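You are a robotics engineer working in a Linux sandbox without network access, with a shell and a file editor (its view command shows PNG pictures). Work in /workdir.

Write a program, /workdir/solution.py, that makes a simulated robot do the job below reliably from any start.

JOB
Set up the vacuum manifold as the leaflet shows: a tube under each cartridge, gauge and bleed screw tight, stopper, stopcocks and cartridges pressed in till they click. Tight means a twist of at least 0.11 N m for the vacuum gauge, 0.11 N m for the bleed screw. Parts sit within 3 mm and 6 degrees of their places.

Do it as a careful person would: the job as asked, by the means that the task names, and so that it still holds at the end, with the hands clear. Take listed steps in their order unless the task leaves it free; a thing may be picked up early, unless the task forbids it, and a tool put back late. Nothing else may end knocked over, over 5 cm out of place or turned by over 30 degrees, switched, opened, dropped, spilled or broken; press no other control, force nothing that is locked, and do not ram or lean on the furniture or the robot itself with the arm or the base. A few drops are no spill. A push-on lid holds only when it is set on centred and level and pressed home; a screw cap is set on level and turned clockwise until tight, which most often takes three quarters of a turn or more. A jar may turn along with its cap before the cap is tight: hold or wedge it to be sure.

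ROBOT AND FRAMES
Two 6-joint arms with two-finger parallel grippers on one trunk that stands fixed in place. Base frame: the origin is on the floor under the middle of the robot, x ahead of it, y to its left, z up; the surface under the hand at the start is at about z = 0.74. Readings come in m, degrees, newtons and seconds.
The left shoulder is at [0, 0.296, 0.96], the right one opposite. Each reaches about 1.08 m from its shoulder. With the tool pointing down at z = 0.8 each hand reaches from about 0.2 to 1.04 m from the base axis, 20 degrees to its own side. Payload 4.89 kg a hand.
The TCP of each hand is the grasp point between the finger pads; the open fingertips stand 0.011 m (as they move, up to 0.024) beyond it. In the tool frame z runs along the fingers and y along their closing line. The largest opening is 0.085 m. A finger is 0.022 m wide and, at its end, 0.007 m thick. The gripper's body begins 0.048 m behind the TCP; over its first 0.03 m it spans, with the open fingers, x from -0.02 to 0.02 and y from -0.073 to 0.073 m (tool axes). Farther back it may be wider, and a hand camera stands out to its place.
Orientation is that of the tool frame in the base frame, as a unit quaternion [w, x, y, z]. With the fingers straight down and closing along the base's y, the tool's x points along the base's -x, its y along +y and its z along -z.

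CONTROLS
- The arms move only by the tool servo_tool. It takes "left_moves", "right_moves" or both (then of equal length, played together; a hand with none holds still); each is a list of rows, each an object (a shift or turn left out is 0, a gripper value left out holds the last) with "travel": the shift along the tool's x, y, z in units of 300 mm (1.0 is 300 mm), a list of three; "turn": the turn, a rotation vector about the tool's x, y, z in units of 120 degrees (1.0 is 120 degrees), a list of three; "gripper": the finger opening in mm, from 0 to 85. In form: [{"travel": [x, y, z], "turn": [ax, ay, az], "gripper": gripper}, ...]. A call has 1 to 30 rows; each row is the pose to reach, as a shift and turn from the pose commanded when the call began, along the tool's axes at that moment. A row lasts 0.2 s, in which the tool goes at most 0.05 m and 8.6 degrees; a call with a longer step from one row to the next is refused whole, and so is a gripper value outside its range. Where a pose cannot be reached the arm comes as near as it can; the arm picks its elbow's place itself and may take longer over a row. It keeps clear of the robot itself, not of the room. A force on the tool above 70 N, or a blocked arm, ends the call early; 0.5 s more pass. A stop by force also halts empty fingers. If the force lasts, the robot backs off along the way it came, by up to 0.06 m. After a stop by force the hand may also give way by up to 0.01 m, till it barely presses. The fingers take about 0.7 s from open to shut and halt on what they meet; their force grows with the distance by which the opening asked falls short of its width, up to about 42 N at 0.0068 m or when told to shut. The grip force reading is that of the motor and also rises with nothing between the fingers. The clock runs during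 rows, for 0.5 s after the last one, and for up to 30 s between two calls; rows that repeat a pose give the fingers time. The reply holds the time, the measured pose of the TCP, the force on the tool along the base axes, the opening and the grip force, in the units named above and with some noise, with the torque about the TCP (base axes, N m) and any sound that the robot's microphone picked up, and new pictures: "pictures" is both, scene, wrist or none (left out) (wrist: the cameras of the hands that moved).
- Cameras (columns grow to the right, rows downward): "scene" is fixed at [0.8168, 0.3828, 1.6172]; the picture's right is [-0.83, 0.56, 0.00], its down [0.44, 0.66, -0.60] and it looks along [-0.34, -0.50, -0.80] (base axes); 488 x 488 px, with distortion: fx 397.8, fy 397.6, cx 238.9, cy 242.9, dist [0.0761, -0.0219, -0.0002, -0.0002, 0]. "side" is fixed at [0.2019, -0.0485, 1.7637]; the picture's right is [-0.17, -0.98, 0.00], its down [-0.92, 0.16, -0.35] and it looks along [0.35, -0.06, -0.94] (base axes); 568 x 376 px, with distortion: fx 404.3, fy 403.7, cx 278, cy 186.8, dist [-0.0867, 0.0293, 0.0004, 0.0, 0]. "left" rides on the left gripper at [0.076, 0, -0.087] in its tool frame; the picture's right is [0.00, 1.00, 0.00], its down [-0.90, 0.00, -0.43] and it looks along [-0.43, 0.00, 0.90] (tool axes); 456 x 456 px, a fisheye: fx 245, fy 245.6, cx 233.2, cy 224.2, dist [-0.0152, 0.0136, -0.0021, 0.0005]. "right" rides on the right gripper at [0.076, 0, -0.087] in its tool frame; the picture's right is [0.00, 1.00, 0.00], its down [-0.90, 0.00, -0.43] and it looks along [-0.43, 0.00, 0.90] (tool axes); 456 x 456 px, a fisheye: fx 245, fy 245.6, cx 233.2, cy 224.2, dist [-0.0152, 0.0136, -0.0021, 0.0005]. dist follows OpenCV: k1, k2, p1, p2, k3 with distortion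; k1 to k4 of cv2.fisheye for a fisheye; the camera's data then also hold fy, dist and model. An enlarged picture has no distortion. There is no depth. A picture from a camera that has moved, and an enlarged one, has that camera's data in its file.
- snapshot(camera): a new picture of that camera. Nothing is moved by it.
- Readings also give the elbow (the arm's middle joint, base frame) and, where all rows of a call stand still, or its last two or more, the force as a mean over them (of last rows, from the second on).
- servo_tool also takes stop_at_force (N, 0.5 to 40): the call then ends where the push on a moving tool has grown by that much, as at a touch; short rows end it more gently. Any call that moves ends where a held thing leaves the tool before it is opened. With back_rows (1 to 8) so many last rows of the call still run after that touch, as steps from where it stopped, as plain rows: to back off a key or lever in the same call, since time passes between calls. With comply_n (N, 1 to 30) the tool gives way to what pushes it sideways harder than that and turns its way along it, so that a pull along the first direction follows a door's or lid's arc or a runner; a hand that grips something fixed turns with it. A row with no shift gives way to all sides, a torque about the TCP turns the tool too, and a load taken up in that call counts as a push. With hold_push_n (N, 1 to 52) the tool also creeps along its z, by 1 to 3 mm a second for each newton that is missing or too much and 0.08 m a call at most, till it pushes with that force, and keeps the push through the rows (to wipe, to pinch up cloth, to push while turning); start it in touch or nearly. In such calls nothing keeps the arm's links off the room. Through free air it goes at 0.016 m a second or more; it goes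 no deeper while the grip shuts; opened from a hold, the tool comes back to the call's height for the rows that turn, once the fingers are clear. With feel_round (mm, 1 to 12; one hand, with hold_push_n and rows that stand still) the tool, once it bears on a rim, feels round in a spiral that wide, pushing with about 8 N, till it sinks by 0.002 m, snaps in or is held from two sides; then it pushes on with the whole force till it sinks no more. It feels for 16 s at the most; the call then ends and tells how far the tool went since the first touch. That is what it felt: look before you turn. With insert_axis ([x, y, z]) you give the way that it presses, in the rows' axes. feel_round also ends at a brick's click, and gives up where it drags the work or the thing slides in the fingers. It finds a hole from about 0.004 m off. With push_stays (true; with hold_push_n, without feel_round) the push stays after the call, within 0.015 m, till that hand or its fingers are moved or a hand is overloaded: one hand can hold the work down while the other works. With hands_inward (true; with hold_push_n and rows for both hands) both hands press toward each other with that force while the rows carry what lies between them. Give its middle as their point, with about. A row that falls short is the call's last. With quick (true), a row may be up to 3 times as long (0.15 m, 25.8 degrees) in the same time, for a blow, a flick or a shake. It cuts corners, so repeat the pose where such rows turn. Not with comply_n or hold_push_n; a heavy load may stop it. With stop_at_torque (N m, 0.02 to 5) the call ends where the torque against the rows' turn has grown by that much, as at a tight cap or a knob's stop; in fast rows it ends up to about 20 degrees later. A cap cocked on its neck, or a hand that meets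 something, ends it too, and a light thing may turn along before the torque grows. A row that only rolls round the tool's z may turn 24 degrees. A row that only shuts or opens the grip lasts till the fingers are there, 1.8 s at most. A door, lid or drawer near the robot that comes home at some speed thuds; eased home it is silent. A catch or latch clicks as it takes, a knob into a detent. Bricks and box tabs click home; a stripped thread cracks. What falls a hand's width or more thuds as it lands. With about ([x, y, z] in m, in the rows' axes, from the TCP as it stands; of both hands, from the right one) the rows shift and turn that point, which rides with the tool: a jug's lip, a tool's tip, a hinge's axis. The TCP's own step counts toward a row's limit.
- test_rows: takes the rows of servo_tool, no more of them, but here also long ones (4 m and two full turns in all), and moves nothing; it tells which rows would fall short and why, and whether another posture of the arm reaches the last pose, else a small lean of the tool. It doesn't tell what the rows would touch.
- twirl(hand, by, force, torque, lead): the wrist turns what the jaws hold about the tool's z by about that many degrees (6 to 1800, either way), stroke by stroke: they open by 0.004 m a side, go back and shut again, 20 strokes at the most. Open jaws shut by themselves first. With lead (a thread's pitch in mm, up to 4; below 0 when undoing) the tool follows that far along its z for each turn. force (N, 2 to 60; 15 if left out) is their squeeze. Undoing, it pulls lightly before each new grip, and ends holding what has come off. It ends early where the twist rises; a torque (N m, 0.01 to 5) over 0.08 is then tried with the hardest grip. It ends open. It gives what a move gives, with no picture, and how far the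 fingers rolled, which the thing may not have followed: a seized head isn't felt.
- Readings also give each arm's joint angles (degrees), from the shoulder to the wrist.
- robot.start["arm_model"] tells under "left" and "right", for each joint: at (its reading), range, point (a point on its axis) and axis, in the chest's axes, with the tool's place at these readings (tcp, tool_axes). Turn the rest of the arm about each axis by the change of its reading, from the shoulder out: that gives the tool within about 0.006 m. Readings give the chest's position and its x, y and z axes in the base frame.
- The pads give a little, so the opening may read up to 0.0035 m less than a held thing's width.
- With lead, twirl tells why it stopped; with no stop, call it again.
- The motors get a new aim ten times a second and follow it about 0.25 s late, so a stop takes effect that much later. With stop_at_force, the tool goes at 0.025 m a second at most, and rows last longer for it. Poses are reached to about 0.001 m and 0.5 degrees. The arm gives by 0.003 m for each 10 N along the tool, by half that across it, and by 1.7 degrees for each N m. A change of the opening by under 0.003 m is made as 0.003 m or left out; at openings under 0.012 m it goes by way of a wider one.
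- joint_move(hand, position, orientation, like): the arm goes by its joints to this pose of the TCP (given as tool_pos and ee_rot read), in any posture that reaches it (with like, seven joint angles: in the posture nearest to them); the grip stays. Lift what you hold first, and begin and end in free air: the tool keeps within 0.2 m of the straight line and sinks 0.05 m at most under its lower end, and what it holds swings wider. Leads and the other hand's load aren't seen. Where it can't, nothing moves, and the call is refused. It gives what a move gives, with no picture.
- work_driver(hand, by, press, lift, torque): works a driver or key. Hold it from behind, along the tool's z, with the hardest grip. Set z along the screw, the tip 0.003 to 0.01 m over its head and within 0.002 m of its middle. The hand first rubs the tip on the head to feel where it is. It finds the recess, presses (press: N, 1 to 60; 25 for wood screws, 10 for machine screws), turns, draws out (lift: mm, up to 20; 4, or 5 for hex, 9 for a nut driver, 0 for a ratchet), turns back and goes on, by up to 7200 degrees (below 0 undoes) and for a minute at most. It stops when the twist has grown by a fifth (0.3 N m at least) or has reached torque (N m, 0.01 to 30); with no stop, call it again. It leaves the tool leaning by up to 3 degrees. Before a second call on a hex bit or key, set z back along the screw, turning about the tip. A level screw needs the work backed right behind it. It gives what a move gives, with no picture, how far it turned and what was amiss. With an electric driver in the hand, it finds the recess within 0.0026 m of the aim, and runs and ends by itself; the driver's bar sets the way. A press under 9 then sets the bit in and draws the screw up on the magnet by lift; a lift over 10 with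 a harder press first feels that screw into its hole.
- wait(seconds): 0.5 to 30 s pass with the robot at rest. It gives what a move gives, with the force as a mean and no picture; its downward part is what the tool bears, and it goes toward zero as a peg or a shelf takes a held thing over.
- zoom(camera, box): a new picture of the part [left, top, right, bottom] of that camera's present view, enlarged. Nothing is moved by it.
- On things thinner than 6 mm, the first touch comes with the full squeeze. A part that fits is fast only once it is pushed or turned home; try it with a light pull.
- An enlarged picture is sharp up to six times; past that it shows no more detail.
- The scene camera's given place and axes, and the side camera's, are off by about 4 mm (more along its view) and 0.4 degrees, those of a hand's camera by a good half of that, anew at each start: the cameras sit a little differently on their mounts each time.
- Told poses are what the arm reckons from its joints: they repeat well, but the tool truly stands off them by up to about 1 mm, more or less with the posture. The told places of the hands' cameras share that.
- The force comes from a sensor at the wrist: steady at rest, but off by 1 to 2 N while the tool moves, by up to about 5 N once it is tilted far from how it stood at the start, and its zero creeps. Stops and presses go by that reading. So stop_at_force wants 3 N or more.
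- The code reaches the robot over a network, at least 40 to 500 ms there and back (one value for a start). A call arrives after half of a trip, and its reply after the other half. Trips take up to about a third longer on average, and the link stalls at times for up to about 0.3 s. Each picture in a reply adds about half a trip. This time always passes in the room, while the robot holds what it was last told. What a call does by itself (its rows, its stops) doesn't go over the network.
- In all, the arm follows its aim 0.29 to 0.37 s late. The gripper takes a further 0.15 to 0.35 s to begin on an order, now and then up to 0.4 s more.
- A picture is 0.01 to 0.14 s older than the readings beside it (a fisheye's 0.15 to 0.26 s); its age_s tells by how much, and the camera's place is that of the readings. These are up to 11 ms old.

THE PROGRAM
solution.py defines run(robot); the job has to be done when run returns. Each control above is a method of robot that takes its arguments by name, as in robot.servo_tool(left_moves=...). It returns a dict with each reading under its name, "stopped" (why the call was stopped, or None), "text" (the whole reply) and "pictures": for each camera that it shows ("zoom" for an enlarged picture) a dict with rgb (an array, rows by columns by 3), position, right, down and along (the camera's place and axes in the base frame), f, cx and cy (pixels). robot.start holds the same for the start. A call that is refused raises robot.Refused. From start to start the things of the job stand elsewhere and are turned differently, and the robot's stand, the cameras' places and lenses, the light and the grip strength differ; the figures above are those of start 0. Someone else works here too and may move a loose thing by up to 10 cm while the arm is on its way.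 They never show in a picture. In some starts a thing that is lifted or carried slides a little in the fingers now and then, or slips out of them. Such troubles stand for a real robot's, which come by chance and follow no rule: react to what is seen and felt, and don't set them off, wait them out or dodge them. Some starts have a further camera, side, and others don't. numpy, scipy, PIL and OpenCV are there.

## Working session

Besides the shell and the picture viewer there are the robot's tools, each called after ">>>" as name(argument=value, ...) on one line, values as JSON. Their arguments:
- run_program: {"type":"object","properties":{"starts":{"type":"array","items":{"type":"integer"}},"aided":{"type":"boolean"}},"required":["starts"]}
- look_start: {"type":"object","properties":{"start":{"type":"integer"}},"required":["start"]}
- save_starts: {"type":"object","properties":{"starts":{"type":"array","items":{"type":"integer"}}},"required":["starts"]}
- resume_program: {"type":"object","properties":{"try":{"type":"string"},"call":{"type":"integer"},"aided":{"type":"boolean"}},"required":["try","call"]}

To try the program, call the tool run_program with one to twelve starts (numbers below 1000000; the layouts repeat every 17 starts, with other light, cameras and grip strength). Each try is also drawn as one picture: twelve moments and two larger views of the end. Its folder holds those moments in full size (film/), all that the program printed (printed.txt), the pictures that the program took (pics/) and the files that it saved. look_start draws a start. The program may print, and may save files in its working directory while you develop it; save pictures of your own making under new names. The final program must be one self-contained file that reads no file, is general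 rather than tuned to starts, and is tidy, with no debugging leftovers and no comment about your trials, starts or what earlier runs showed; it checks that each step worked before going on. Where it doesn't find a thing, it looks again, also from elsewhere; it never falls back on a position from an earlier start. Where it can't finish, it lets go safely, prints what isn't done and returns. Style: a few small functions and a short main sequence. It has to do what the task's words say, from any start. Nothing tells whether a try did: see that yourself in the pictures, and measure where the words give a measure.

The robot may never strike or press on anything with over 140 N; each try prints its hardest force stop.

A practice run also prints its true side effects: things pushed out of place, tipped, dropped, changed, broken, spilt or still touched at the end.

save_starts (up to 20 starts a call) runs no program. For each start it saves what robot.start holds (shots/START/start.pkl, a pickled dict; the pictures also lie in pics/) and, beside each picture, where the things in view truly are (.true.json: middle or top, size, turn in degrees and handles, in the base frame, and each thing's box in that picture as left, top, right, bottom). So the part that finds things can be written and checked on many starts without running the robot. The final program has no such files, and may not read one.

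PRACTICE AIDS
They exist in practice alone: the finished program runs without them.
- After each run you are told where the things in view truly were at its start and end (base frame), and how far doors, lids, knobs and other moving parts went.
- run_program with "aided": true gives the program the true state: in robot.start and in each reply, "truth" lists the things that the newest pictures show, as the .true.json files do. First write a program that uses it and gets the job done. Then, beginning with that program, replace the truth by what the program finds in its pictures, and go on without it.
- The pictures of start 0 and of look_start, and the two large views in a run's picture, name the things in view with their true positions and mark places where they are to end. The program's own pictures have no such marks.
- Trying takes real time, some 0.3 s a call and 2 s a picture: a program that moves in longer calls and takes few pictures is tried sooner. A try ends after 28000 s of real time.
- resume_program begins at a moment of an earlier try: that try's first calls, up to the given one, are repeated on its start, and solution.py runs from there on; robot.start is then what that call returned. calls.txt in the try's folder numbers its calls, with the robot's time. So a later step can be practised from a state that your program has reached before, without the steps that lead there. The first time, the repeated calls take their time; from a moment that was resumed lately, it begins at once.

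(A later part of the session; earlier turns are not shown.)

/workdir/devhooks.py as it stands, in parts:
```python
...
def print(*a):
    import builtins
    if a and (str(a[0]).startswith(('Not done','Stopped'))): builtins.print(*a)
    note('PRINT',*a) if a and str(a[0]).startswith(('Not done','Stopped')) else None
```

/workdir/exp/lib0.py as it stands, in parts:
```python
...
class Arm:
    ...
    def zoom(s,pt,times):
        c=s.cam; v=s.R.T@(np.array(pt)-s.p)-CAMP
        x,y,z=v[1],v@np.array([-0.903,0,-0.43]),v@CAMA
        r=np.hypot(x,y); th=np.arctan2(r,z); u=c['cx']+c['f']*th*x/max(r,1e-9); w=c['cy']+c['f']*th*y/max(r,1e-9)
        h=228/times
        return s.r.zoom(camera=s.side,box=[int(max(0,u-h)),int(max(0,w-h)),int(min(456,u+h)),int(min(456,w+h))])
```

>>> run_program(starts=[114,115,116,117,118,119,120,121,122,123,124,125])

```text
start 114: the program ran to its end; ended at 1790 s after 638 calls; force stops 0; side effects: none; picture: runs/043_start114/film.png
truly, at the start (base frame, m): manifold tank middle [0.705, -0.055, 0.788], turned -88.0 degrees; collection rack middle [0.83, -0.03, 0.778], turned -90.0 degrees; manifold lid middle [0.595, -0.025, 0.755], turned -89.0 degrees; collection tube middle [0.694, 0.231, 0.781], turned -91.0 degrees; collection tube middle [0.731, 0.23, 0.781], turned -91.0 degrees; collection tube middle [0.769, 0.229, 0.781], turned -91.0 degrees; collection tube middle [0.807, 0.229, 0.781], turned -91.0 degrees; collection tube middle [0.845, 0.228, 0.781], turned -91.0 degrees; red stopcock middle [0.802, -0.473, 0.745], turned 104.0 degrees; red cartridge middle [0.776, -0.411, 0.749], turned -146.0 degrees; yellow stopcock middle [0.572, -0.288, 0.745], turned 7.0 degrees; yellow cartridge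 middle [0.52, -0.243, 0.749], turned -97.0 degrees; green stopcock middle [0.498, -0.363, 0.745], turned 58.0 degrees; green cartridge middle [0.957, -0.061, 0.749], turned -171.0 degrees; blue stopcock middle [0.499, 0.008, 0.745], turned 48.0 degrees; blue cartridge middle [0.814, -0.19, 0.749], turned 103.0 degrees
truly, at the end (base frame, m): manifold tank middle [0.706, -0.055, 0.788], turned -88.0 degrees; collection rack middle [0.706, -0.046, 0.787], turned -88.0 degrees; manifold lid middle [0.706, -0.045, 0.846], turned -88.0 degrees; collection tube middle [0.707, -0.088, 0.791], turned -88.0 degrees; collection tube middle [0.706, -0.06, 0.791], turned -88.0 degrees; collection tube middle [0.705, -0.032, 0.791], turned -88.0 degrees; collection tube middle [0.705, -0.004, 0.791], turned -88.0 degrees; collection tube middle [0.704, 0.024, 0.791], turned 2.0 degrees; red stopcock middle [0.7, 0.025, 0.87], turned -87.0 degrees; red cartridge middle [0.704, 0.025, 0.915], turned 76.0 degrees; yellow stopcock middle [0.701, -0.003, 0.87], turned -87.0 degrees; yellow cartridge middle [0.704, -0.003, 0.915], turned -102.0 degrees; green stopcock middle [0.702, -0.031, 0.87], turned -88.0 degrees; green cartridge middle [0.705, -0.031, 0.915], turned 168.0 degrees; blue stopcock middle [0.703, -0.059, 0.87], turned -87.0 degrees; blue cartridge middle [0.706, -0.058, 0.915], turned 119.0 degrees
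purple stopcock: the purple stopcock does not sit right
purple cartridge: the purple cartridge slipped from the fingers
Not done: nothing

start 115: the program ran to its end; ended at 1433 s after 598 calls; force stops 0; side effects: none; picture: runs/043_start115/film.png
truly, at the start (base frame, m): manifold tank middle [0.715, -0.05, 0.788], turned -90.0 degrees; collection rack middle [0.852, 0.006, 0.778], turned -92.0 degrees; manifold lid middle [0.486, 0.098, 0.755], turned 69.0 degrees; collection tube middle [0.692, 0.194, 0.781], turned -87.0 degrees; collection tube middle [0.73, 0.196, 0.781], turned -87.0 degrees; collection tube middle [0.768, 0.198, 0.781], turned -87.0 degrees; collection tube middle [0.806, 0.2, 0.781], turned -87.0 degrees; collection tube middle [0.844, 0.202, 0.781], turned -87.0 degrees; red stopcock middle [0.521, -0.227, 0.745], turned 148.0 degrees; red cartridge middle [0.831, -0.438, 0.749], turned 101.0 degrees; yellow stopcock middle [0.614, -0.101, 0.745], turned 52.0 degrees; yellow cartridge middle [0.818, -0.18, 0.749], turned 123.0 degrees; green stopcock middle [0.733, -0.427, 0.745], turned 157.0 degrees; green cartridge middle [0.611, -0.195, 0.749], turned 0.0 degrees; blue stopcock middle [0.577, -0.312, 0.745], turned -3.0 degrees; blue cartridge middle [0.509, -0.134, 0.749], turned -121.0 degrees
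truly, at the end (base frame, m): manifold tank middle [0.715, -0.05, 0.788], turned -90.0 degrees; collection rack middle [0.715, -0.041, 0.787], turned -90.0 degrees; manifold lid middle [0.715, -0.041, 0.846], turned -90.0 degrees; collection tube middle [0.715, 0.029, 0.791], turned 0.0 degrees; collection tube middle [0.716, 0.001, 0.791], turned -120.0 degrees; collection tube middle [0.716, -0.027, 0.791], turned -61.0 degrees; collection tube middle [0.715, -0.055, 0.791], turned -118.0 degrees; collection tube middle [0.715, -0.083, 0.791], turned -90.0 degrees; red stopcock middle [0.711, 0.029, 0.87], turned -89.0 degrees; red cartridge middle [0.715, 0.029, 0.915], turned 164.0 degrees; yellow stopcock middle [0.711, 0.001, 0.87], turned -91.0 degrees; yellow cartridge middle [0.715, 0.001, 0.915], turned 179.0 degrees; green stopcock middle [0.711, -0.027, 0.87], turned -90.0 degrees; green cartridge middle [0.715, -0.027, 0.915], turned -106.0 degrees; blue stopcock middle [0.711, -0.055, 0.87], turned -90.0 degrees; blue cartridge middle [0.715, -0.054, 0.915], turned -103.0 degrees
Not done: nothing

start 116: the program ran to its end; ended at 2573 s after 857 calls; force stops 0; side effects: none; picture: runs/043_start116/film.png
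truly, at the start (base frame, m): manifold tank middle [0.726, -0.03, 0.788], turned -89.0 degrees; collection rack middle [0.827, 0.004, 0.778], turned -89.0 degrees; manifold lid middle [0.521, 0.037, 0.755], turned -66.0 degrees; collection tube middle [0.686, 0.247, 0.781], turned -103.0 degrees; collection tube middle [0.723, 0.238, 0.781], turned -103.0 degrees; collection tube middle [0.76, 0.229, 0.781], turned -103.0 degrees; collection tube middle [0.797, 0.221, 0.781], turned -103.0 degrees; collection tube middle [0.834, 0.212, 0.781], turned -103.0 degrees; red stopcock middle [0.494, -0.298, 0.745], turned 30.0 degrees; red cartridge middle [0.624, -0.174, 0.749], turned -121.0 degrees; yellow stopcock middle [0.668, -0.229, 0.745], turned -90.0 degrees; yellow cartridge middle [0.915, -0.012, 0.749], turned 108.0 degrees; green stopcock middle [0.691, -0.43, 0.745], turned 88.0 degrees; green cartridge middle [0.932, -0.116, 0.749], turned -102.0 degrees; blue stopcock middle [0.593, -0.176, 0.745], turned -9.0 degrees; blue cartridge middle [0.541, -0.373, 0.749], turned 81.0 degrees
truly, at the end (base frame, m): manifold tank middle [0.726, -0.03, 0.788], turned -89.0 degrees; collection rack middle [0.726, -0.021, 0.787], turned -89.0 degrees; manifold lid middle [0.726, -0.021, 0.846], turned -89.0 degrees; collection tube middle [0.727, -0.064, 0.791], turned -22.0 degrees; collection tube middle [0.726, -0.036, 0.791], turned -89.0 degrees; collection tube middle [0.726, -0.008, 0.791], turned -88.0 degrees; collection tube middle [0.725, 0.02, 0.791], turned -89.0 degrees; collection tube middle [0.725, 0.048, 0.791], turned -14.0 degrees; red stopcock middle [0.721, 0.049, 0.87], turned -88.0 degrees; red cartridge middle [0.725, 0.049, 0.915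], turned 165.0 degrees; yellow stopcock middle [0.722, 0.021, 0.87], turned -88.0 degrees; yellow cartridge middle [0.725, 0.021, 0.915], turned -30.0 degrees; green stopcock middle [0.722, -0.007, 0.87], turned -89.0 degrees; green cartridge middle [0.726, -0.006, 0.915], turned -176.0 degrees; blue stopcock middle [0.723, -0.035, 0.87], turned -87.0 degrees; blue cartridge middle [0.727, -0.035, 0.915], turned -140.0 degrees
tube 5: the tube 5 slipped from the fingers
tube 5: the tube 5 is not where it was
tube 5: the tube 5 is not where it was
tube 5: the tube 5 is not where it was
tube 5: the tube 5 is not where it was
tube 5: the tube 5 is not where it was
tube 5: the tube 5 is not where it was
tube 5: no grasp reaches the tube 5
tube 5: the tube 5 is not where it was
stopper: the stopper is not where it was
green stopcock: the green stopcock slipped from the fingers
blue cartridge: the blue cartridge slipped from the fingers
Not done: nothing

start 117: the program ran to its end; ended at 1845 s after 662 calls; force stops 0; side effects: none; picture: runs/043_start117/film.png
truly, at the start (base frame, m): manifold tank middle [0.818, -0.022, 0.788], turned -88.0 degrees; collection rack middle [0.926, -0.037, 0.778], turned -89.0 degrees; manifold lid middle [0.647, 0.144, 0.755], turned 104.0 degrees; collection tube middle [0.796, 0.222, 0.781], turned -97.0 degrees; collection tube middle [0.833, 0.217, 0.781], turned -97.0 degrees; collection tube middle [0.871, 0.213, 0.781], turned -97.0 degrees; collection tube middle [0.909, 0.208, 0.781], turned -97.0 degrees; collection tube middle [0.947, 0.204, 0.781], turned -97.0 degrees; red stopcock middle [0.704, -0.245, 0.745], turned 99.0 degrees; red cartridge middle [0.595, -0.255, 0.749], turned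 -158.0 degrees; yellow stopcock middle [0.665, -0.098, 0.745], turned 177.0 degrees; yellow cartridge middle [0.946, -0.295, 0.749], turned -94.0 degrees; green stopcock middle [0.996, 0.064, 0.745], turned 124.0 degrees; green cartridge middle [0.892, -0.394, 0.749], turned 177.0 degrees; blue stopcock middle [0.723, -0.15, 0.745], turned -71.0 degrees; blue cartridge middle [0.6, -0.104, 0.749], turned -25.0 degrees
truly, at the end (base frame, m): manifold tank middle [0.818, -0.023, 0.788], turned -88.0 degrees; collection rack middle [0.818, -0.013, 0.787], turned -88.0 degrees; manifold lid middle [0.818, -0.012, 0.846], turned -88.0 degrees; collection tube middle [0.819, -0.056, 0.791], turned 1.0 degrees; collection tube middle [0.819, -0.028, 0.791], turned -115.0 degrees; collection tube middle [0.818, 0.0, 0.791], turned -88.0 degrees; collection tube middle [0.817, 0.028, 0.791], turned -88.0 degrees; collection tube middle [0.816, 0.056, 0.791], turned 18.0 degrees; red stopcock middle [0.812, 0.057, 0.87], turned -87.0 degrees; red cartridge middle [0.816, 0.057, 0.915], turned -104.0 degrees; yellow stopcock middle [0.813, 0.029, 0.87], turned -87.0 degrees; yellow cartridge middle [0.817, 0.029, 0.915], turned -115.0 degrees; green stopcock middle [0.814, 0.001, 0.87], turned -87.0 degrees; green cartridge middle [0.818, 0.001, 0.915], turned -127.0 degrees; blue stopcock middle [0.815, -0.027, 0.87], turned -87.0 degrees; blue cartridge middle [0.819, -0.026, 0.915], turned -104.0 degrees
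stopper: the stopper slipped from the fingers
Not done: nothing

start 118: the program ran to its end; ended at 1586 s after 648 calls; force stops 0; side effects: none; picture: runs/043_start118/film.png
truly, at the start (base frame, m): manifold tank middle [0.615, -0.05, 0.788], turned -90.0 degrees; collection rack middle [0.726, -0.019, 0.778], turned -87.0 degrees; manifold lid middle [0.411, -0.061, 0.755], turned 74.0 degrees; collection tube middle [0.589, 0.2, 0.781], turned -100.0 degrees; collection tube middle [0.626, 0.193, 0.781], turned -100.0 degrees; collection tube middle [0.664, 0.187, 0.781], turned -100.0 degrees; collection tube middle [0.701, 0.18, 0.781], turned -100.0 degrees; collection tube middle [0.739, 0.174, 0.781], turned -100.0 degrees; red stopcock middle [0.743, -0.201, 0.745], turned 163.0 degrees; red cartridge middle [0.609, -0.444, 0.749], turned 53.0 degrees; yellow stopcock middle [0.695, -0.197, 0.745], turned -149.0 degrees; yellow cartridge middle [0.446, -0.422, 0.749], turned -98.0 degrees; green stopcock middle [0.711, -0.257, 0.762], turned -90.0 degrees; green cartridge middle [0.461, -0.32, 0.749], turned -153.0 degrees; blue stopcock middle [0.522, -0.146, 0.745], turned 93.0 degrees; blue cartridge middle [0.755, -0.248, 0.749], turned 80.0 degrees
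truly, at the end (base frame, m): manifold tank middle [0.615, -0.05, 0.788], turned -90.0 degrees; collection rack middle [0.616, -0.04, 0.787], turned -90.0 degrees; manifold lid middle [0.616, -0.039, 0.846], turned -90.0 degrees; collection tube middle [0.617, -0.082, 0.791], turned -106.0 degrees; collection tube middle [0.617, -0.054, 0.791], turned -90.0 degrees; collection tube middle [0.616, -0.026, 0.791], turned -90.0 degrees; collection tube middle [0.616, 0.002, 0.791], turned -90.0 degrees; collection tube middle [0.616, 0.03, 0.791], turned -17.0 degrees; red stopcock middle [0.612, 0.031, 0.87], turned -90.0 degrees; red cartridge middle [0.616, 0.031, 0.915], turned 165.0 degrees; yellow stopcock middle [0.612, 0.002, 0.87], turned -89.0 degrees; yellow cartridge middle [0.616, 0.003, 0.915], turned -114.0 degrees; green stopcock middle [0.612, -0.025, 0.87], turned -92.0 degrees; green cartridge middle [0.616, -0.025, 0.915], turned -101.0 degrees; blue stopcock middle [0.612, -0.053, 0.87], turned -90.0 degrees; blue cartridge middle [0.616, -0.053, 0.915], turned -32.0 degrees
purple cartridge: the purple cartridge has swung in the fingers
purple cartridge: the purple cartridge caught on its way in
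purple cartridge: the purple cartridge caught on its way in
Not done: nothing

start 119: the program ran to its end; ended at 1619 s after 640 calls; force stops 0; side effects: none; picture: runs/043_start119/film.png
truly, at the start (base frame, m): manifold tank middle [0.616, -0.025, 0.788], turned -92.0 degrees; collection rack middle [0.723, -0.024, 0.778], turned -91.0 degrees; manifold lid middle [0.498, -0.024, 0.755], turned -87.0 degrees; collection tube middle [0.484, 0.203, 0.781], turned -93.0 degrees; collection tube middle [0.522, 0.201, 0.781], turned -93.0 degrees; collection tube middle [0.56, 0.198, 0.781], turned -93.0 degrees; collection tube middle [0.598, 0.196, 0.781], turned -93.0 degrees; collection tube middle [0.636, 0.194, 0.781], turned -93.0 degrees; red stopcock middle [0.752, -0.328, 0.745], turned -109.0 degrees; red cartridge middle [0.448, -0.382, 0.749], turned -104.0 degrees; yellow stopcock middle [0.408, -0.158, 0.745], turned 19.0 degrees; yellow cartridge middle [0.814, -0.105, 0.749], turned -107.0 degrees; green stopcock middle [0.742, -0.437, 0.745], turned 43.0 degrees; green cartridge middle [0.532, -0.228, 0.749], turned -171.0 degrees; blue stopcock middle [0.576, -0.449, 0.745], turned 83.0 degrees; blue cartridge middle [0.727, -0.219, 0.749], turned 52.0 degrees
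truly, at the end (base frame, m): manifold tank middle [0.616, -0.025, 0.788], turned -91.0 degrees; collection rack middle [0.617, -0.016, 0.787], turned -92.0 degrees; manifold lid middle [0.617, -0.015, 0.846], turned -91.0 degrees; collection tube middle [0.615, -0.058, 0.791], turned -92.0 degrees; collection tube middle [0.616, -0.03, 0.791], turned -92.0 degrees; collection tube middle [0.617, -0.002, 0.791], turned -92.0 degrees; collection tube middle [0.618, 0.026, 0.791], turned -92.0 degrees; collection tube middle [0.618, 0.054, 0.791], turned -1.0 degrees; red stopcock middle [0.615, 0.056, 0.87], turned -93.0 degrees; red cartridge middle [0.619, 0.055, 0.915], turned -106.0 degrees; yellow stopcock middle [0.615, 0.028, 0.87], turned -92.0 degrees; yellow cartridge middle [0.618, 0.027, 0.915], turned -14.0 degrees; green stopcock middle [0.614, -0.001, 0.87], turned -92.0 degrees; green cartridge middle [0.617, -0.001, 0.915], turned 163.0 degrees; blue stopcock middle [0.613, -0.029, 0.87], turned -91.0 degrees; blue cartridge middle [0.617, -0.029, 0.915], turned 132.0 degrees
gauge: the gauge is not where it was
Not done: nothing

start 120: the program ran to its end; ended at 1519 s after 600 calls; force stops 0; side effects: none; picture: runs/043_start120/film.png
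truly, at the start (base frame, m): manifold tank middle [0.632, -0.031, 0.788], turned -90.0 degrees; collection rack middle [0.73, -0.03, 0.778], turned -90.0 degrees; manifold lid middle [0.4, 0.157, 0.755], turned 88.0 degrees; collection tube middle [0.596, 0.187, 0.781], turned -82.0 degrees; collection tube middle [0.633, 0.192, 0.781], turned -82.0 degrees; collection tube middle [0.671, 0.198, 0.781], turned -82.0 degrees; collection tube middle [0.709, 0.203, 0.781], turned -82.0 degrees; collection tube middle [0.746, 0.209, 0.781], turned -82.0 degrees; red stopcock middle [0.597, -0.411, 0.745], turned 96.0 degrees; red cartridge middle [0.509, -0.285, 0.754], turned -160.0 degrees; yellow stopcock middle [0.528, -0.053, 0.745], turned -143.0 degrees; yellow cartridge middle [0.471, -0.374, 0.749], turned 126.0 degrees; green stopcock middle [0.832, -0.059, 0.745], turned -81.0 degrees; green cartridge middle [0.753, -0.222, 0.749], turned -37.0 degrees; blue stopcock middle [0.652, -0.403, 0.745], turned -142.0 degrees; blue cartridge middle [0.434, -0.098, 0.749], turned 38.0 degrees
truly, at the end (base frame, m): manifold tank middle [0.633, -0.031, 0.788], turned -90.0 degrees; collection rack middle [0.633, -0.021, 0.787], turned -90.0 degrees; manifold lid middle [0.633, -0.021, 0.846], turned -90.0 degrees; collection tube middle [0.634, 0.049, 0.791], turned 16.0 degrees; collection tube middle [0.633, 0.021, 0.791], turned -60.0 degrees; collection tube middle [0.633, -0.007, 0.791], turned -90.0 degrees; collection tube middle [0.633, -0.035, 0.791], turned -90.0 degrees; collection tube middle [0.633, -0.062, 0.791], turned -74.0 degrees; red stopcock middle [0.63, 0.049, 0.87], turned -90.0 degrees; red cartridge middle [0.633, 0.049, 0.915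], turned -87.0 degrees; yellow stopcock middle [0.63, 0.021, 0.87], turned -89.0 degrees; yellow cartridge middle [0.633, 0.021, 0.915], turned 165.0 degrees; green stopcock middle [0.63, -0.007, 0.87], turned -90.0 degrees; green cartridge middle [0.633, -0.007, 0.915], turned 176.0 degrees; blue stopcock middle [0.63, -0.035, 0.87], turned -90.0 degrees; blue cartridge middle [0.633, -0.035, 0.915], turned -104.0 degrees
yellow stopcock: the yellow stopcock has swung in the fingers
Not done: nothing

start 121: the program ran to its end; ended at 1654 s after 667 calls; force stops 0; side effects: none; picture: runs/043_start121/film.png
truly, at the start (base frame, m): manifold tank middle [0.665, -0.1, 0.788], turned -90.0 degrees; collection rack middle [0.769, -0.056, 0.778], turned -93.0 degrees; manifold lid middle [0.463, 0.053, 0.755], turned -73.0 degrees; collection tube middle [0.6, 0.178, 0.781], turned -90.0 degrees; collection tube middle [0.638, 0.178, 0.781], turned -90.0 degrees; collection tube middle [0.676, 0.178, 0.781], turned -90.0 degrees; collection tube middle [0.714, 0.178, 0.781], turned -90.0 degrees; collection tube middle [0.752, 0.178, 0.781], turned -90.0 degrees; red stopcock middle [0.888, -0.167, 0.745], turned -30.0 degrees; red cartridge middle [0.71, -0.483, 0.749], turned -9.0 degrees; yellow stopcock middle [0.388, -0.192, 0.745], turned -58.0 degrees; yellow cartridge middle [0.488, -0.225, 0.749], turned -57.0 degrees; green stopcock middle [0.781, -0.479, 0.745], turned -21.0 degrees; green cartridge middle [0.919, -0.077, 0.749], turned 22.0 degrees; blue stopcock middle [0.628, -0.544, 0.745], turned 152.0 degrees; blue cartridge middle [0.521, -0.36, 0.749], turned -161.0 degrees
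truly, at the end (base frame, m): manifold tank middle [0.665, -0.1, 0.788], turned -90.0 degrees; collection rack middle [0.666, -0.091, 0.787], turned -90.0 degrees; manifold lid middle [0.666, -0.089, 0.846], turned -90.0 degrees; collection tube middle [0.667, -0.133, 0.791], turned -90.0 degrees; collection tube middle [0.666, -0.104, 0.791], turned -90.0 degrees; collection tube middle [0.667, -0.077, 0.791], turned -90.0 degrees; collection tube middle [0.667, -0.049, 0.791], turned -90.0 degrees; collection tube middle [0.666, -0.021, 0.791], turned 1.0 degrees; red stopcock middle [0.662, -0.019, 0.87], turned -89.0 degrees; red cartridge middle [0.666, -0.019, 0.915], turned -14.0 degrees; yellow stopcock middle [0.662, -0.047, 0.87], turned -89.0 degrees; yellow cartridge middle [0.666, -0.047, 0.915], turned -166.0 degrees; green stopcock middle [0.662, -0.075, 0.87], turned -89.0 degrees; green cartridge middle [0.666, -0.075, 0.915], turned -35.0 degrees; blue stopcock middle [0.662, -0.103, 0.87], turned -89.0 degrees; blue cartridge middle [0.666, -0.103, 0.915], turned -106.0 degrees
gauge: the gauge is not where it was
Not done: nothing

start 122: the program ran to its end; ended at 1909 s after 714 calls; force stops 0; side effects: none; picture: runs/043_start122/film.png
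truly, at the start (base frame, m): manifold tank middle [0.709, -0.043, 0.788], turned -88.0 degrees; collection rack middle [0.816, -0.02, 0.778], turned -88.0 degrees; manifold lid middle [0.593, -0.04, 0.755], turned -90.0 degrees; collection tube middle [0.655, 0.208, 0.781], turned -98.0 degrees; collection tube middle [0.692, 0.203, 0.781], turned -98.0 degrees; collection tube middle [0.73, 0.197, 0.781], turned -98.0 degrees; collection tube middle [0.768, 0.192, 0.781], turned -98.0 degrees; collection tube middle [0.805, 0.186, 0.781], turned -98.0 degrees; red stopcock middle [0.889, -0.085, 0.745], turned -26.0 degrees; red cartridge middle [0.563, -0.268, 0.749], turned -111.0 degrees; yellow stopcock middle [0.788, -0.418, 0.745], turned -42.0 degrees; yellow cartridge middle [0.81, -0.208, 0.749], turned 148.0 degrees; green stopcock middle [0.468, -0.253, 0.745], turned 108.0 degrees; green cartridge middle [0.858, -0.349, 0.749], turned 21.0 degrees; blue stopcock middle [0.856, -0.283, 0.745], turned -30.0 degrees; blue cartridge middle [0.517, -0.059, 0.749], turned -131.0 degrees
truly, at the end (base frame, m): manifold tank middle [0.708, -0.023, 0.788], turned -89.0 degrees; collection rack middle [0.707, -0.014, 0.787], turned -88.0 degrees; manifold lid middle [0.708, -0.012, 0.846], turned -89.0 degrees; collection tube middle [0.709, -0.056, 0.791], turned -126.0 degrees; collection tube middle [0.708, -0.028, 0.791], turned -89.0 degrees; collection tube middle [0.707, 0.0, 0.791], turned -88.0 degrees; collection tube middle [0.706, 0.028, 0.791], turned -88.0 degrees; collection tube middle [0.705, 0.056, 0.791], turned -14.0 degrees; red stopcock middle [0.702, 0.058, 0.87], turned -87.0 degrees; red cartridge middle [0.706, 0.058, 0.915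], turned -104.0 degrees; yellow stopcock middle [0.703, 0.03, 0.87], turned -88.0 degrees; yellow cartridge middle [0.707, 0.03, 0.915], turned 169.0 degrees; green stopcock middle [0.704, 0.002, 0.87], turned -88.0 degrees; green cartridge middle [0.707, 0.002, 0.915], turned -154.0 degrees; blue stopcock middle [0.705, -0.026, 0.87], turned -89.0 degrees; blue cartridge middle [0.708, -0.026, 0.915], turned -104.0 degrees
blue stopcock: the blue stopcock has swung in the fingers
purple stopcock: the purple stopcock slipped from the fingers
purple stopcock: the purple stopcock is not where it was
purple stopcock: the purple stopcock is not where it was
purple cartridge: the purple cartridge slipped from the fingers
Not done: nothing

start 123: the program ran to its end; ended at 1797 s after 641 calls; force stops 0; side effects: none; picture: runs/043_start123/film.png
truly, at the start (base frame, m): manifold tank middle [0.594, -0.022, 0.788], turned -93.0 degrees; collection rack middle [0.735, 0.04, 0.778], turned -86.0 degrees; manifold lid middle [0.472, -0.021, 0.755], turned -89.0 degrees; collection tube middle [0.48, 0.25, 0.781], turned -114.0 degrees; collection tube middle [0.515, 0.235, 0.781], turned -114.0 degrees; collection tube middle [0.55, 0.219, 0.781], turned -114.0 degrees; collection tube middle [0.584, 0.203, 0.781], turned -114.0 degrees; collection tube middle [0.619, 0.188, 0.781], turned -114.0 degrees; red stopcock middle [0.666, -0.434, 0.745], turned -40.0 degrees; red cartridge middle [0.415, -0.422, 0.749], turned 107.0 degrees; yellow stopcock middle [0.375, -0.161, 0.745], turned 169.0 degrees; yellow cartridge middle [0.689, -0.202, 0.749], turned 130.0 degrees; green stopcock middle [0.718, -0.141, 0.745], turned -49.0 degrees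; green cartridge middle [0.482, -0.251, 0.749], turned 86.0 degrees; blue stopcock middle [0.5, -0.315, 0.745], turned 95.0 degrees; blue cartridge middle [0.633, -0.229, 0.749], turned -176.0 degrees
truly, at the end (base frame, m): manifold tank middle [0.594, -0.022, 0.788], turned -93.0 degrees; collection rack middle [0.595, -0.013, 0.787], turned -93.0 degrees; manifold lid middle [0.594, -0.012, 0.846], turned -93.0 degrees; collection tube middle [0.593, -0.054, 0.791], turned -111.0 degrees; collection tube middle [0.594, -0.027, 0.791], turned -122.0 degrees; collection tube middle [0.595, 0.001, 0.791], turned -121.0 degrees; collection tube middle [0.596, 0.029, 0.791], turned -122.0 degrees; collection tube middle [0.598, 0.057, 0.791], turned -31.0 degrees; red stopcock middle [0.594, 0.058, 0.87], turned -92.0 degrees; red cartridge middle [0.597, 0.058, 0.915], turned 179.0 degrees; yellow stopcock middle [0.593, 0.03, 0.87], turned -91.0 degrees; yellow cartridge middle [0.596, 0.03, 0.915], turned -106.0 degrees; green stopcock middle [0.591, 0.002, 0.87], turned -94.0 degrees; green cartridge middle [0.595, 0.002, 0.915], turned 161.0 degrees; blue stopcock middle [0.59, -0.026, 0.87], turned -92.0 degrees; blue cartridge middle [0.593, -0.026, 0.915], turned -101.0 degrees
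Not done: nothing

start 124: the program ran to its end; ended at 1477 s after 576 calls; force stops 0; side effects: none; picture: runs/043_start124/film.png
truly, at the start (base frame, m): manifold tank middle [0.611, -0.04, 0.788], turned -91.0 degrees; collection rack middle [0.819, -0.006, 0.778], turned 42.0 degrees; manifold lid middle [0.423, 0.082, 0.755], turned -82.0 degrees; collection tube middle [0.661, 0.168, 0.781], turned -66.0 degrees; collection tube middle [0.696, 0.183, 0.781], turned -66.0 degrees; collection tube middle [0.731, 0.199, 0.781], turned -66.0 degrees; collection tube middle [0.765, 0.214, 0.781], turned -66.0 degrees; collection tube middle [0.8, 0.23, 0.781], turned -66.0 degrees; red stopcock middle [0.432, -0.158, 0.745], turned -142.0 degrees; red cartridge middle [0.46, -0.233, 0.749], turned 117.0 degrees; yellow stopcock middle [0.699, -0.431, 0.745], turned 32.0 degrees; yellow cartridge middle [0.558, -0.453, 0.749], turned 16.0 degrees; green stopcock middle [0.333, -0.244, 0.745], turned 114.0 degrees; green cartridge middle [0.5, -0.346, 0.749], turned -92.0 degrees; blue stopcock middle [0.476, -0.149, 0.745], turned 163.0 degrees; blue cartridge middle [0.464, -0.414, 0.749], turned -177.0 degrees
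truly, at the end (base frame, m): manifold tank middle [0.611, -0.04, 0.788], turned -91.0 degrees; collection rack middle [0.612, -0.031, 0.787], turned 89.0 degrees; manifold lid middle [0.612, -0.029, 0.846], turned -91.0 degrees; collection tube middle [0.613, 0.039, 0.791], turned 28.0 degrees; collection tube middle [0.613, 0.01, 0.791], turned -62.0 degrees; collection tube middle [0.612, -0.018, 0.791], turned -62.0 degrees; collection tube middle [0.611, -0.045, 0.791], turned -62.0 degrees; collection tube middle [0.611, -0.073, 0.791], turned -63.0 degrees; red stopcock middle [0.61, 0.041, 0.87], turned -91.0 degrees; red cartridge middle [0.46, -0.233, 0.749], turned 117.0 degrees; yellow stopcock middle [0.609, 0.013, 0.87], turned -92.0 degrees; yellow cartridge middle [0.558, -0.453, 0.749], turned 16.0 degrees; green stopcock middle [0.609, -0.015, 0.87], turned -91.0 degrees; green cartridge middle [0.5, -0.346, 0.749], turned -92.0 degrees; blue stopcock middle [0.465, -0.03, 0.75], turned 180.0 degrees; blue cartridge middle [0.464, -0.414, 0.749], turned -177.0 degrees
green stopcock: the green stopcock slipped from the fingers
blue stopcock: the blue stopcock caught on its way in
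blue stopcock: the blue stopcock caught on its way in
blue stopcock: the blue stopcock caught on its way in
blue stopcock: the blue stopcock caught on its way in
blue stopcock: the fingers did not close on the blue stopcock
blue stopcock: the fingers did not close on the blue stopcock
blue stopcock: the fingers did not close on the blue stopcock
blue stopcock: the fingers did not close on the blue stopcock
blue stopcock: the fingers did not close on the blue stopcock
blue stopcock: the fingers did not close on the blue stopcock
blue stopcock: the fingers did not close on the blue stopcock
Stopped: the blue stopcock could not be put in
Not done: blue stopcock, purple stopcock, red cartridge, yellow cartridge, green cartridge, blue cartridge, purple cartridge

start 125: the program ran to its end; ended at 1630 s after 669 calls; force stops 0; side effects: none; picture: runs/043_start125/film.png
truly, at the start (base frame, m): manifold tank middle [0.665, -0.05, 0.788], turned -90.0 degrees; collection rack middle [0.78, -0.03, 0.778], turned -90.0 degrees; manifold lid middle [0.463, 0.008, 0.755], turned 95.0 degrees; collection tube middle [0.673, 0.167, 0.781], turned -94.0 degrees; collection tube middle [0.711, 0.164, 0.781], turned -94.0 degrees; collection tube middle [0.749, 0.161, 0.781], turned -94.0 degrees; collection tube middle [0.787, 0.158, 0.781], turned -94.0 degrees; collection tube middle [0.825, 0.156, 0.781], turned -94.0 degrees; red stopcock middle [0.912, 0.016, 0.745], turned -110.0 degrees; red cartridge middle [0.551, -0.369, 0.749], turned -28.0 degrees; yellow stopcock middle [0.652, -0.464, 0.745], turned 178.0 degrees; yellow cartridge middle [0.765, -0.39, 0.749], turned -96.0 degrees; green stopcock middle [0.794, -0.343, 0.745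], turned 170.0 degrees; green cartridge middle [0.565, 0.018, 0.749], turned 121.0 degrees; blue stopcock middle [0.709, -0.443, 0.745], turned 45.0 degrees; blue cartridge middle [0.762, -0.191, 0.749], turned 31.0 degrees
truly, at the end (base frame, m): manifold tank middle [0.665, -0.05, 0.788], turned -90.0 degrees; collection rack middle [0.665, -0.041, 0.787], turned -90.0 degrees; manifold lid middle [0.665, -0.04, 0.846], turned -90.0 degrees; collection tube middle [0.665, -0.083, 0.791], turned -120.0 degrees; collection tube middle [0.665, -0.055, 0.791], turned -62.0 degrees; collection tube middle [0.665, -0.027, 0.791], turned -106.0 degrees; collection tube middle [0.665, 0.001, 0.791], turned -75.0 degrees; collection tube middle [0.665, 0.029, 0.791], turned 0.0 degrees; red stopcock middle [0.661, 0.03, 0.87], turned -89.0 degrees; red cartridge middle [0.665, 0.03, 0.915], turned -3.0 degrees; yellow stopcock middle [0.661, 0.002, 0.87], turned -90.0 degrees; yellow cartridge middle [0.665, 0.002, 0.915], turned -161.0 degrees; green stopcock middle [0.661, -0.026, 0.87], turned -89.0 degrees; green cartridge middle [0.665, -0.026, 0.915], turned 128.0 degrees; blue stopcock middle [0.661, -0.054, 0.87], turned -90.0 degrees; blue cartridge middle [0.665, -0.054, 0.915], turned 166.0 degrees
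green stopcock: the green stopcock slipped from the fingers
green cartridge: the green cartridge is not where it was
Not done: nothing
```

```bash
cd /workdir; wc -l runs/043_start124/calls.txt; sed -n 1,3p runs/043_start124/calls.txt | cut -c1-300; ls runs/043_start124 runs/043_start124/film; tail -190 runs/043_start124/calls.txt | cut -c1-150 | head -120
```

```text
576 runs/043_start124/calls.txt
1 3.0 s servo_tool
2 4.5 s servo_tool
3 4.6 s zoom
runs/043_start124:
calls.txt
film
film.png
pics
printed.txt
solution.py

runs/043_start124/film:
00_0s.png
01_42s.png
02_117s.png
03_181s.png
04_225s.png
05_314s.png
06_387s.png
07_636s.png
08_822s.png
09_1133s.png
10_1326s.png
11_1477s.png
387 1084.3 s servo_tool
388 1086.7 s servo_tool
389 1088.8 s servo_tool
390 1091.0 s servo_tool
391 1091.1 s zoom
392 1094.7 s servo_tool
393 1094.9 s zoom
394 1096.8 s servo_tool
395 1096.9 s zoom
396 1099.8 s servo_tool
397 1102.2 s servo_tool
398 1104.5 s servo_tool
399 1106.1 s servo_tool
400 1107.5 s servo_tool
401 1109.5 s servo_tool
402 1113.6 s servo_tool
403 1117.0 s servo_tool
404 1121.5 s servo_tool
405 1121.7 s zoom
406 1123.6 s servo_tool
407 1123.8 s zoom
408 1128.3 s servo_tool
409 1130.9 s servo_tool
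410 1133.1 s servo_tool
411 1134.7 s servo_tool
412 1136.4 s servo_tool
413 1138.6 s servo_tool
414 1142.8 s servo_tool
415 1147.6 s servo_tool
416 1151.6 s servo_tool
417 1151.7 s zoom
418 1152.0 s zoom
419 1152.5 s zoom
420 1155.0 s servo_tool
421 1156.4 s servo_tool
422 1157.8 s servo_tool
423 1159.3 s servo_tool
424 1159.5 s zoom
425 1159.7 s zoom
426 1160.2 s zoom
427 1162.8 s servo_tool
428 1164.2 s servo_tool
429 1165.7 s servo_tool
430 1167.2 s servo_tool
431 1167.3 s zoom
432 1167.5 s zoom
433 1168.1 s zoom
434 1170.8 s servo_tool
435 1172.2 s servo_tool
436 1173.7 s servo_tool
437 1175.2 s servo_tool
438 1175.4 s zoom
439 1175.6 s zoom
440 1176.1 s zoom
441 1178.3 s servo_tool
442 1179.8 s servo_tool
443 1181.2 s servo_tool
444 1184.0 s servo_tool
445 1188.8 s servo_tool
446 1190.5 s servo_tool
447 1192.7 s servo_tool
448 1194.3 s servo_tool
449 1194.5 s zoom
450 1196.5 s servo_tool
451 1196.6 s zoom
452 1205.3 s servo_tool
453 1205.5 s zoom
454 1207.4 s servo_tool
455 1207.6 s zoom
456 1210.7 s servo_tool
457 1213.1 s servo_tool
458 1215.2 s servo_tool
459 1217.0 s servo_tool
460 1218.4 s servo_tool
461 1220.5 s servo_tool
462 1224.6 s servo_tool
463 1228.7 s servo_tool
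464 1228.9 s zoom
465 1230.8 s servo_tool
466 1231.0 s zoom
467 1235.8 s servo_tool
468 1238.3 s servo_tool
469 1240.5 s servo_tool
470 1242.3 s servo_tool
471 1244.8 s servo_tool
472 1246.4 s servo_tool
473 1247.9 s servo_tool
474 1248.1 s zoom
475 1250.0 s servo_tool
476 1250.1 s zoom
477 1254.7 s servo_tool
478 1257.1 s servo_tool
479 1259.3 s servo_tool
480 1261.0 s servo_tool
481 1263.4 s servo_tool
482 1265.1 s servo_tool
483 1266.6 s servo_tool
484 1266.8 s zoom
485 1268.7 s servo_tool
486 1268.8 s zoom
487 1273.5 s servo_tool
488 1275.9 s servo_tool
489 1277.9 s servo_tool
490 1279.8 s servo_tool
491 1282.5 s servo_tool
492 1284.3 s servo_tool
493 1288.5 s servo_tool
494 1291.2 s servo_tool
495 1295.6 s servo_tool
496 1297.2 s servo_tool
497 1299.5 s servo_tool
498 1301.2 s servo_tool
499 1301.3 s zoom
500 1303.2 s servo_tool
501 1303.4 s zoom
502 1306.5 s servo_tool
503 1308.9 s servo_tool
504 1311.1 s servo_tool
505 1313.0 s servo_tool
506 1314.4 s servo_tool
```

View /workdir/runs/043_start124/film.png

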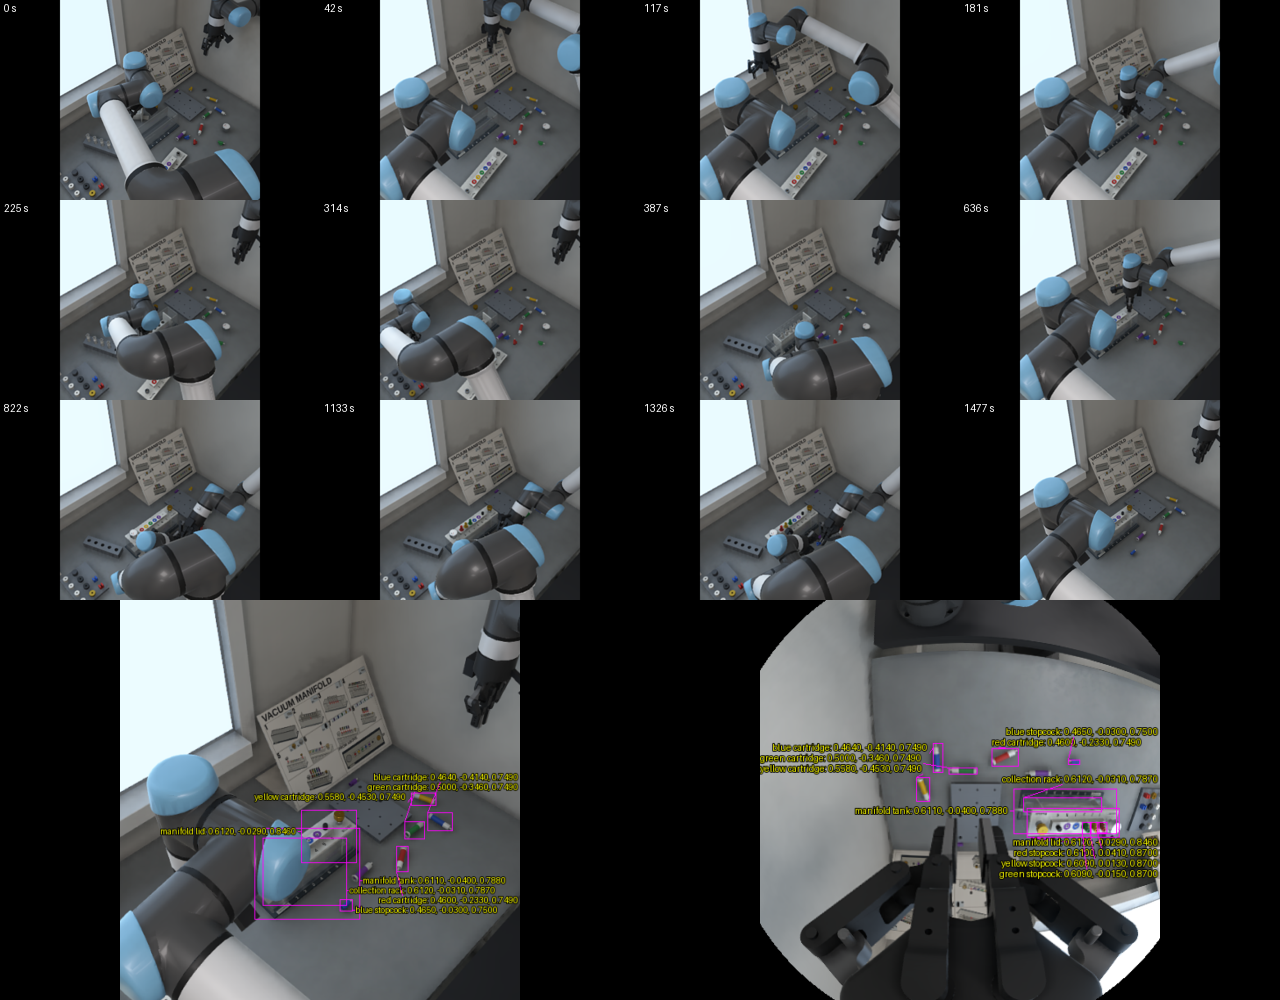

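```bash
cd /workdir && python3 - <<'E'
import glob,cv2,numpy as np
fs=[f for f in sorted(glob.glob('runs/043_start124/pics/*zoom.png')) if int(f.split('/')[-1][:3])>=388]
print([f.split('/')[-1][:3] for f in fs])
def sheet(fs,name):
    ims=[]
    for f in fs:
        im=cv2.resize(cv2.imread(f),(256,256)); cv2.putText(im,f.split('/')[-1][:3],(4,18),0,.6,(0,255,255),2); ims.append(im)
    while len(ims)%6: ims.append(np.zeros_like(ims[0]))
    cv2.imwrite(name,np.vstack([np.hstack(ims[i:i+6]) for i in range(0,len(ims),6)]))
sheet(fs[:24],'v/a.png'); sheet(fs[24:],'v/b.png')
E
```

```text
['390', '393', '395', '403', '405', '407', '416', '418', '428', '429', '430', '436', '438', '440', '450', '452', '463', '464', '465', '470', '471', '472', '477', '478', '479', '484', '485', '486', '496', '498', '500', '502', '511', '513', '521', '523', '532', '534', '547', '549', '560', '562', '573', '575', '585', '587', '600', '602', '612', '614']
```

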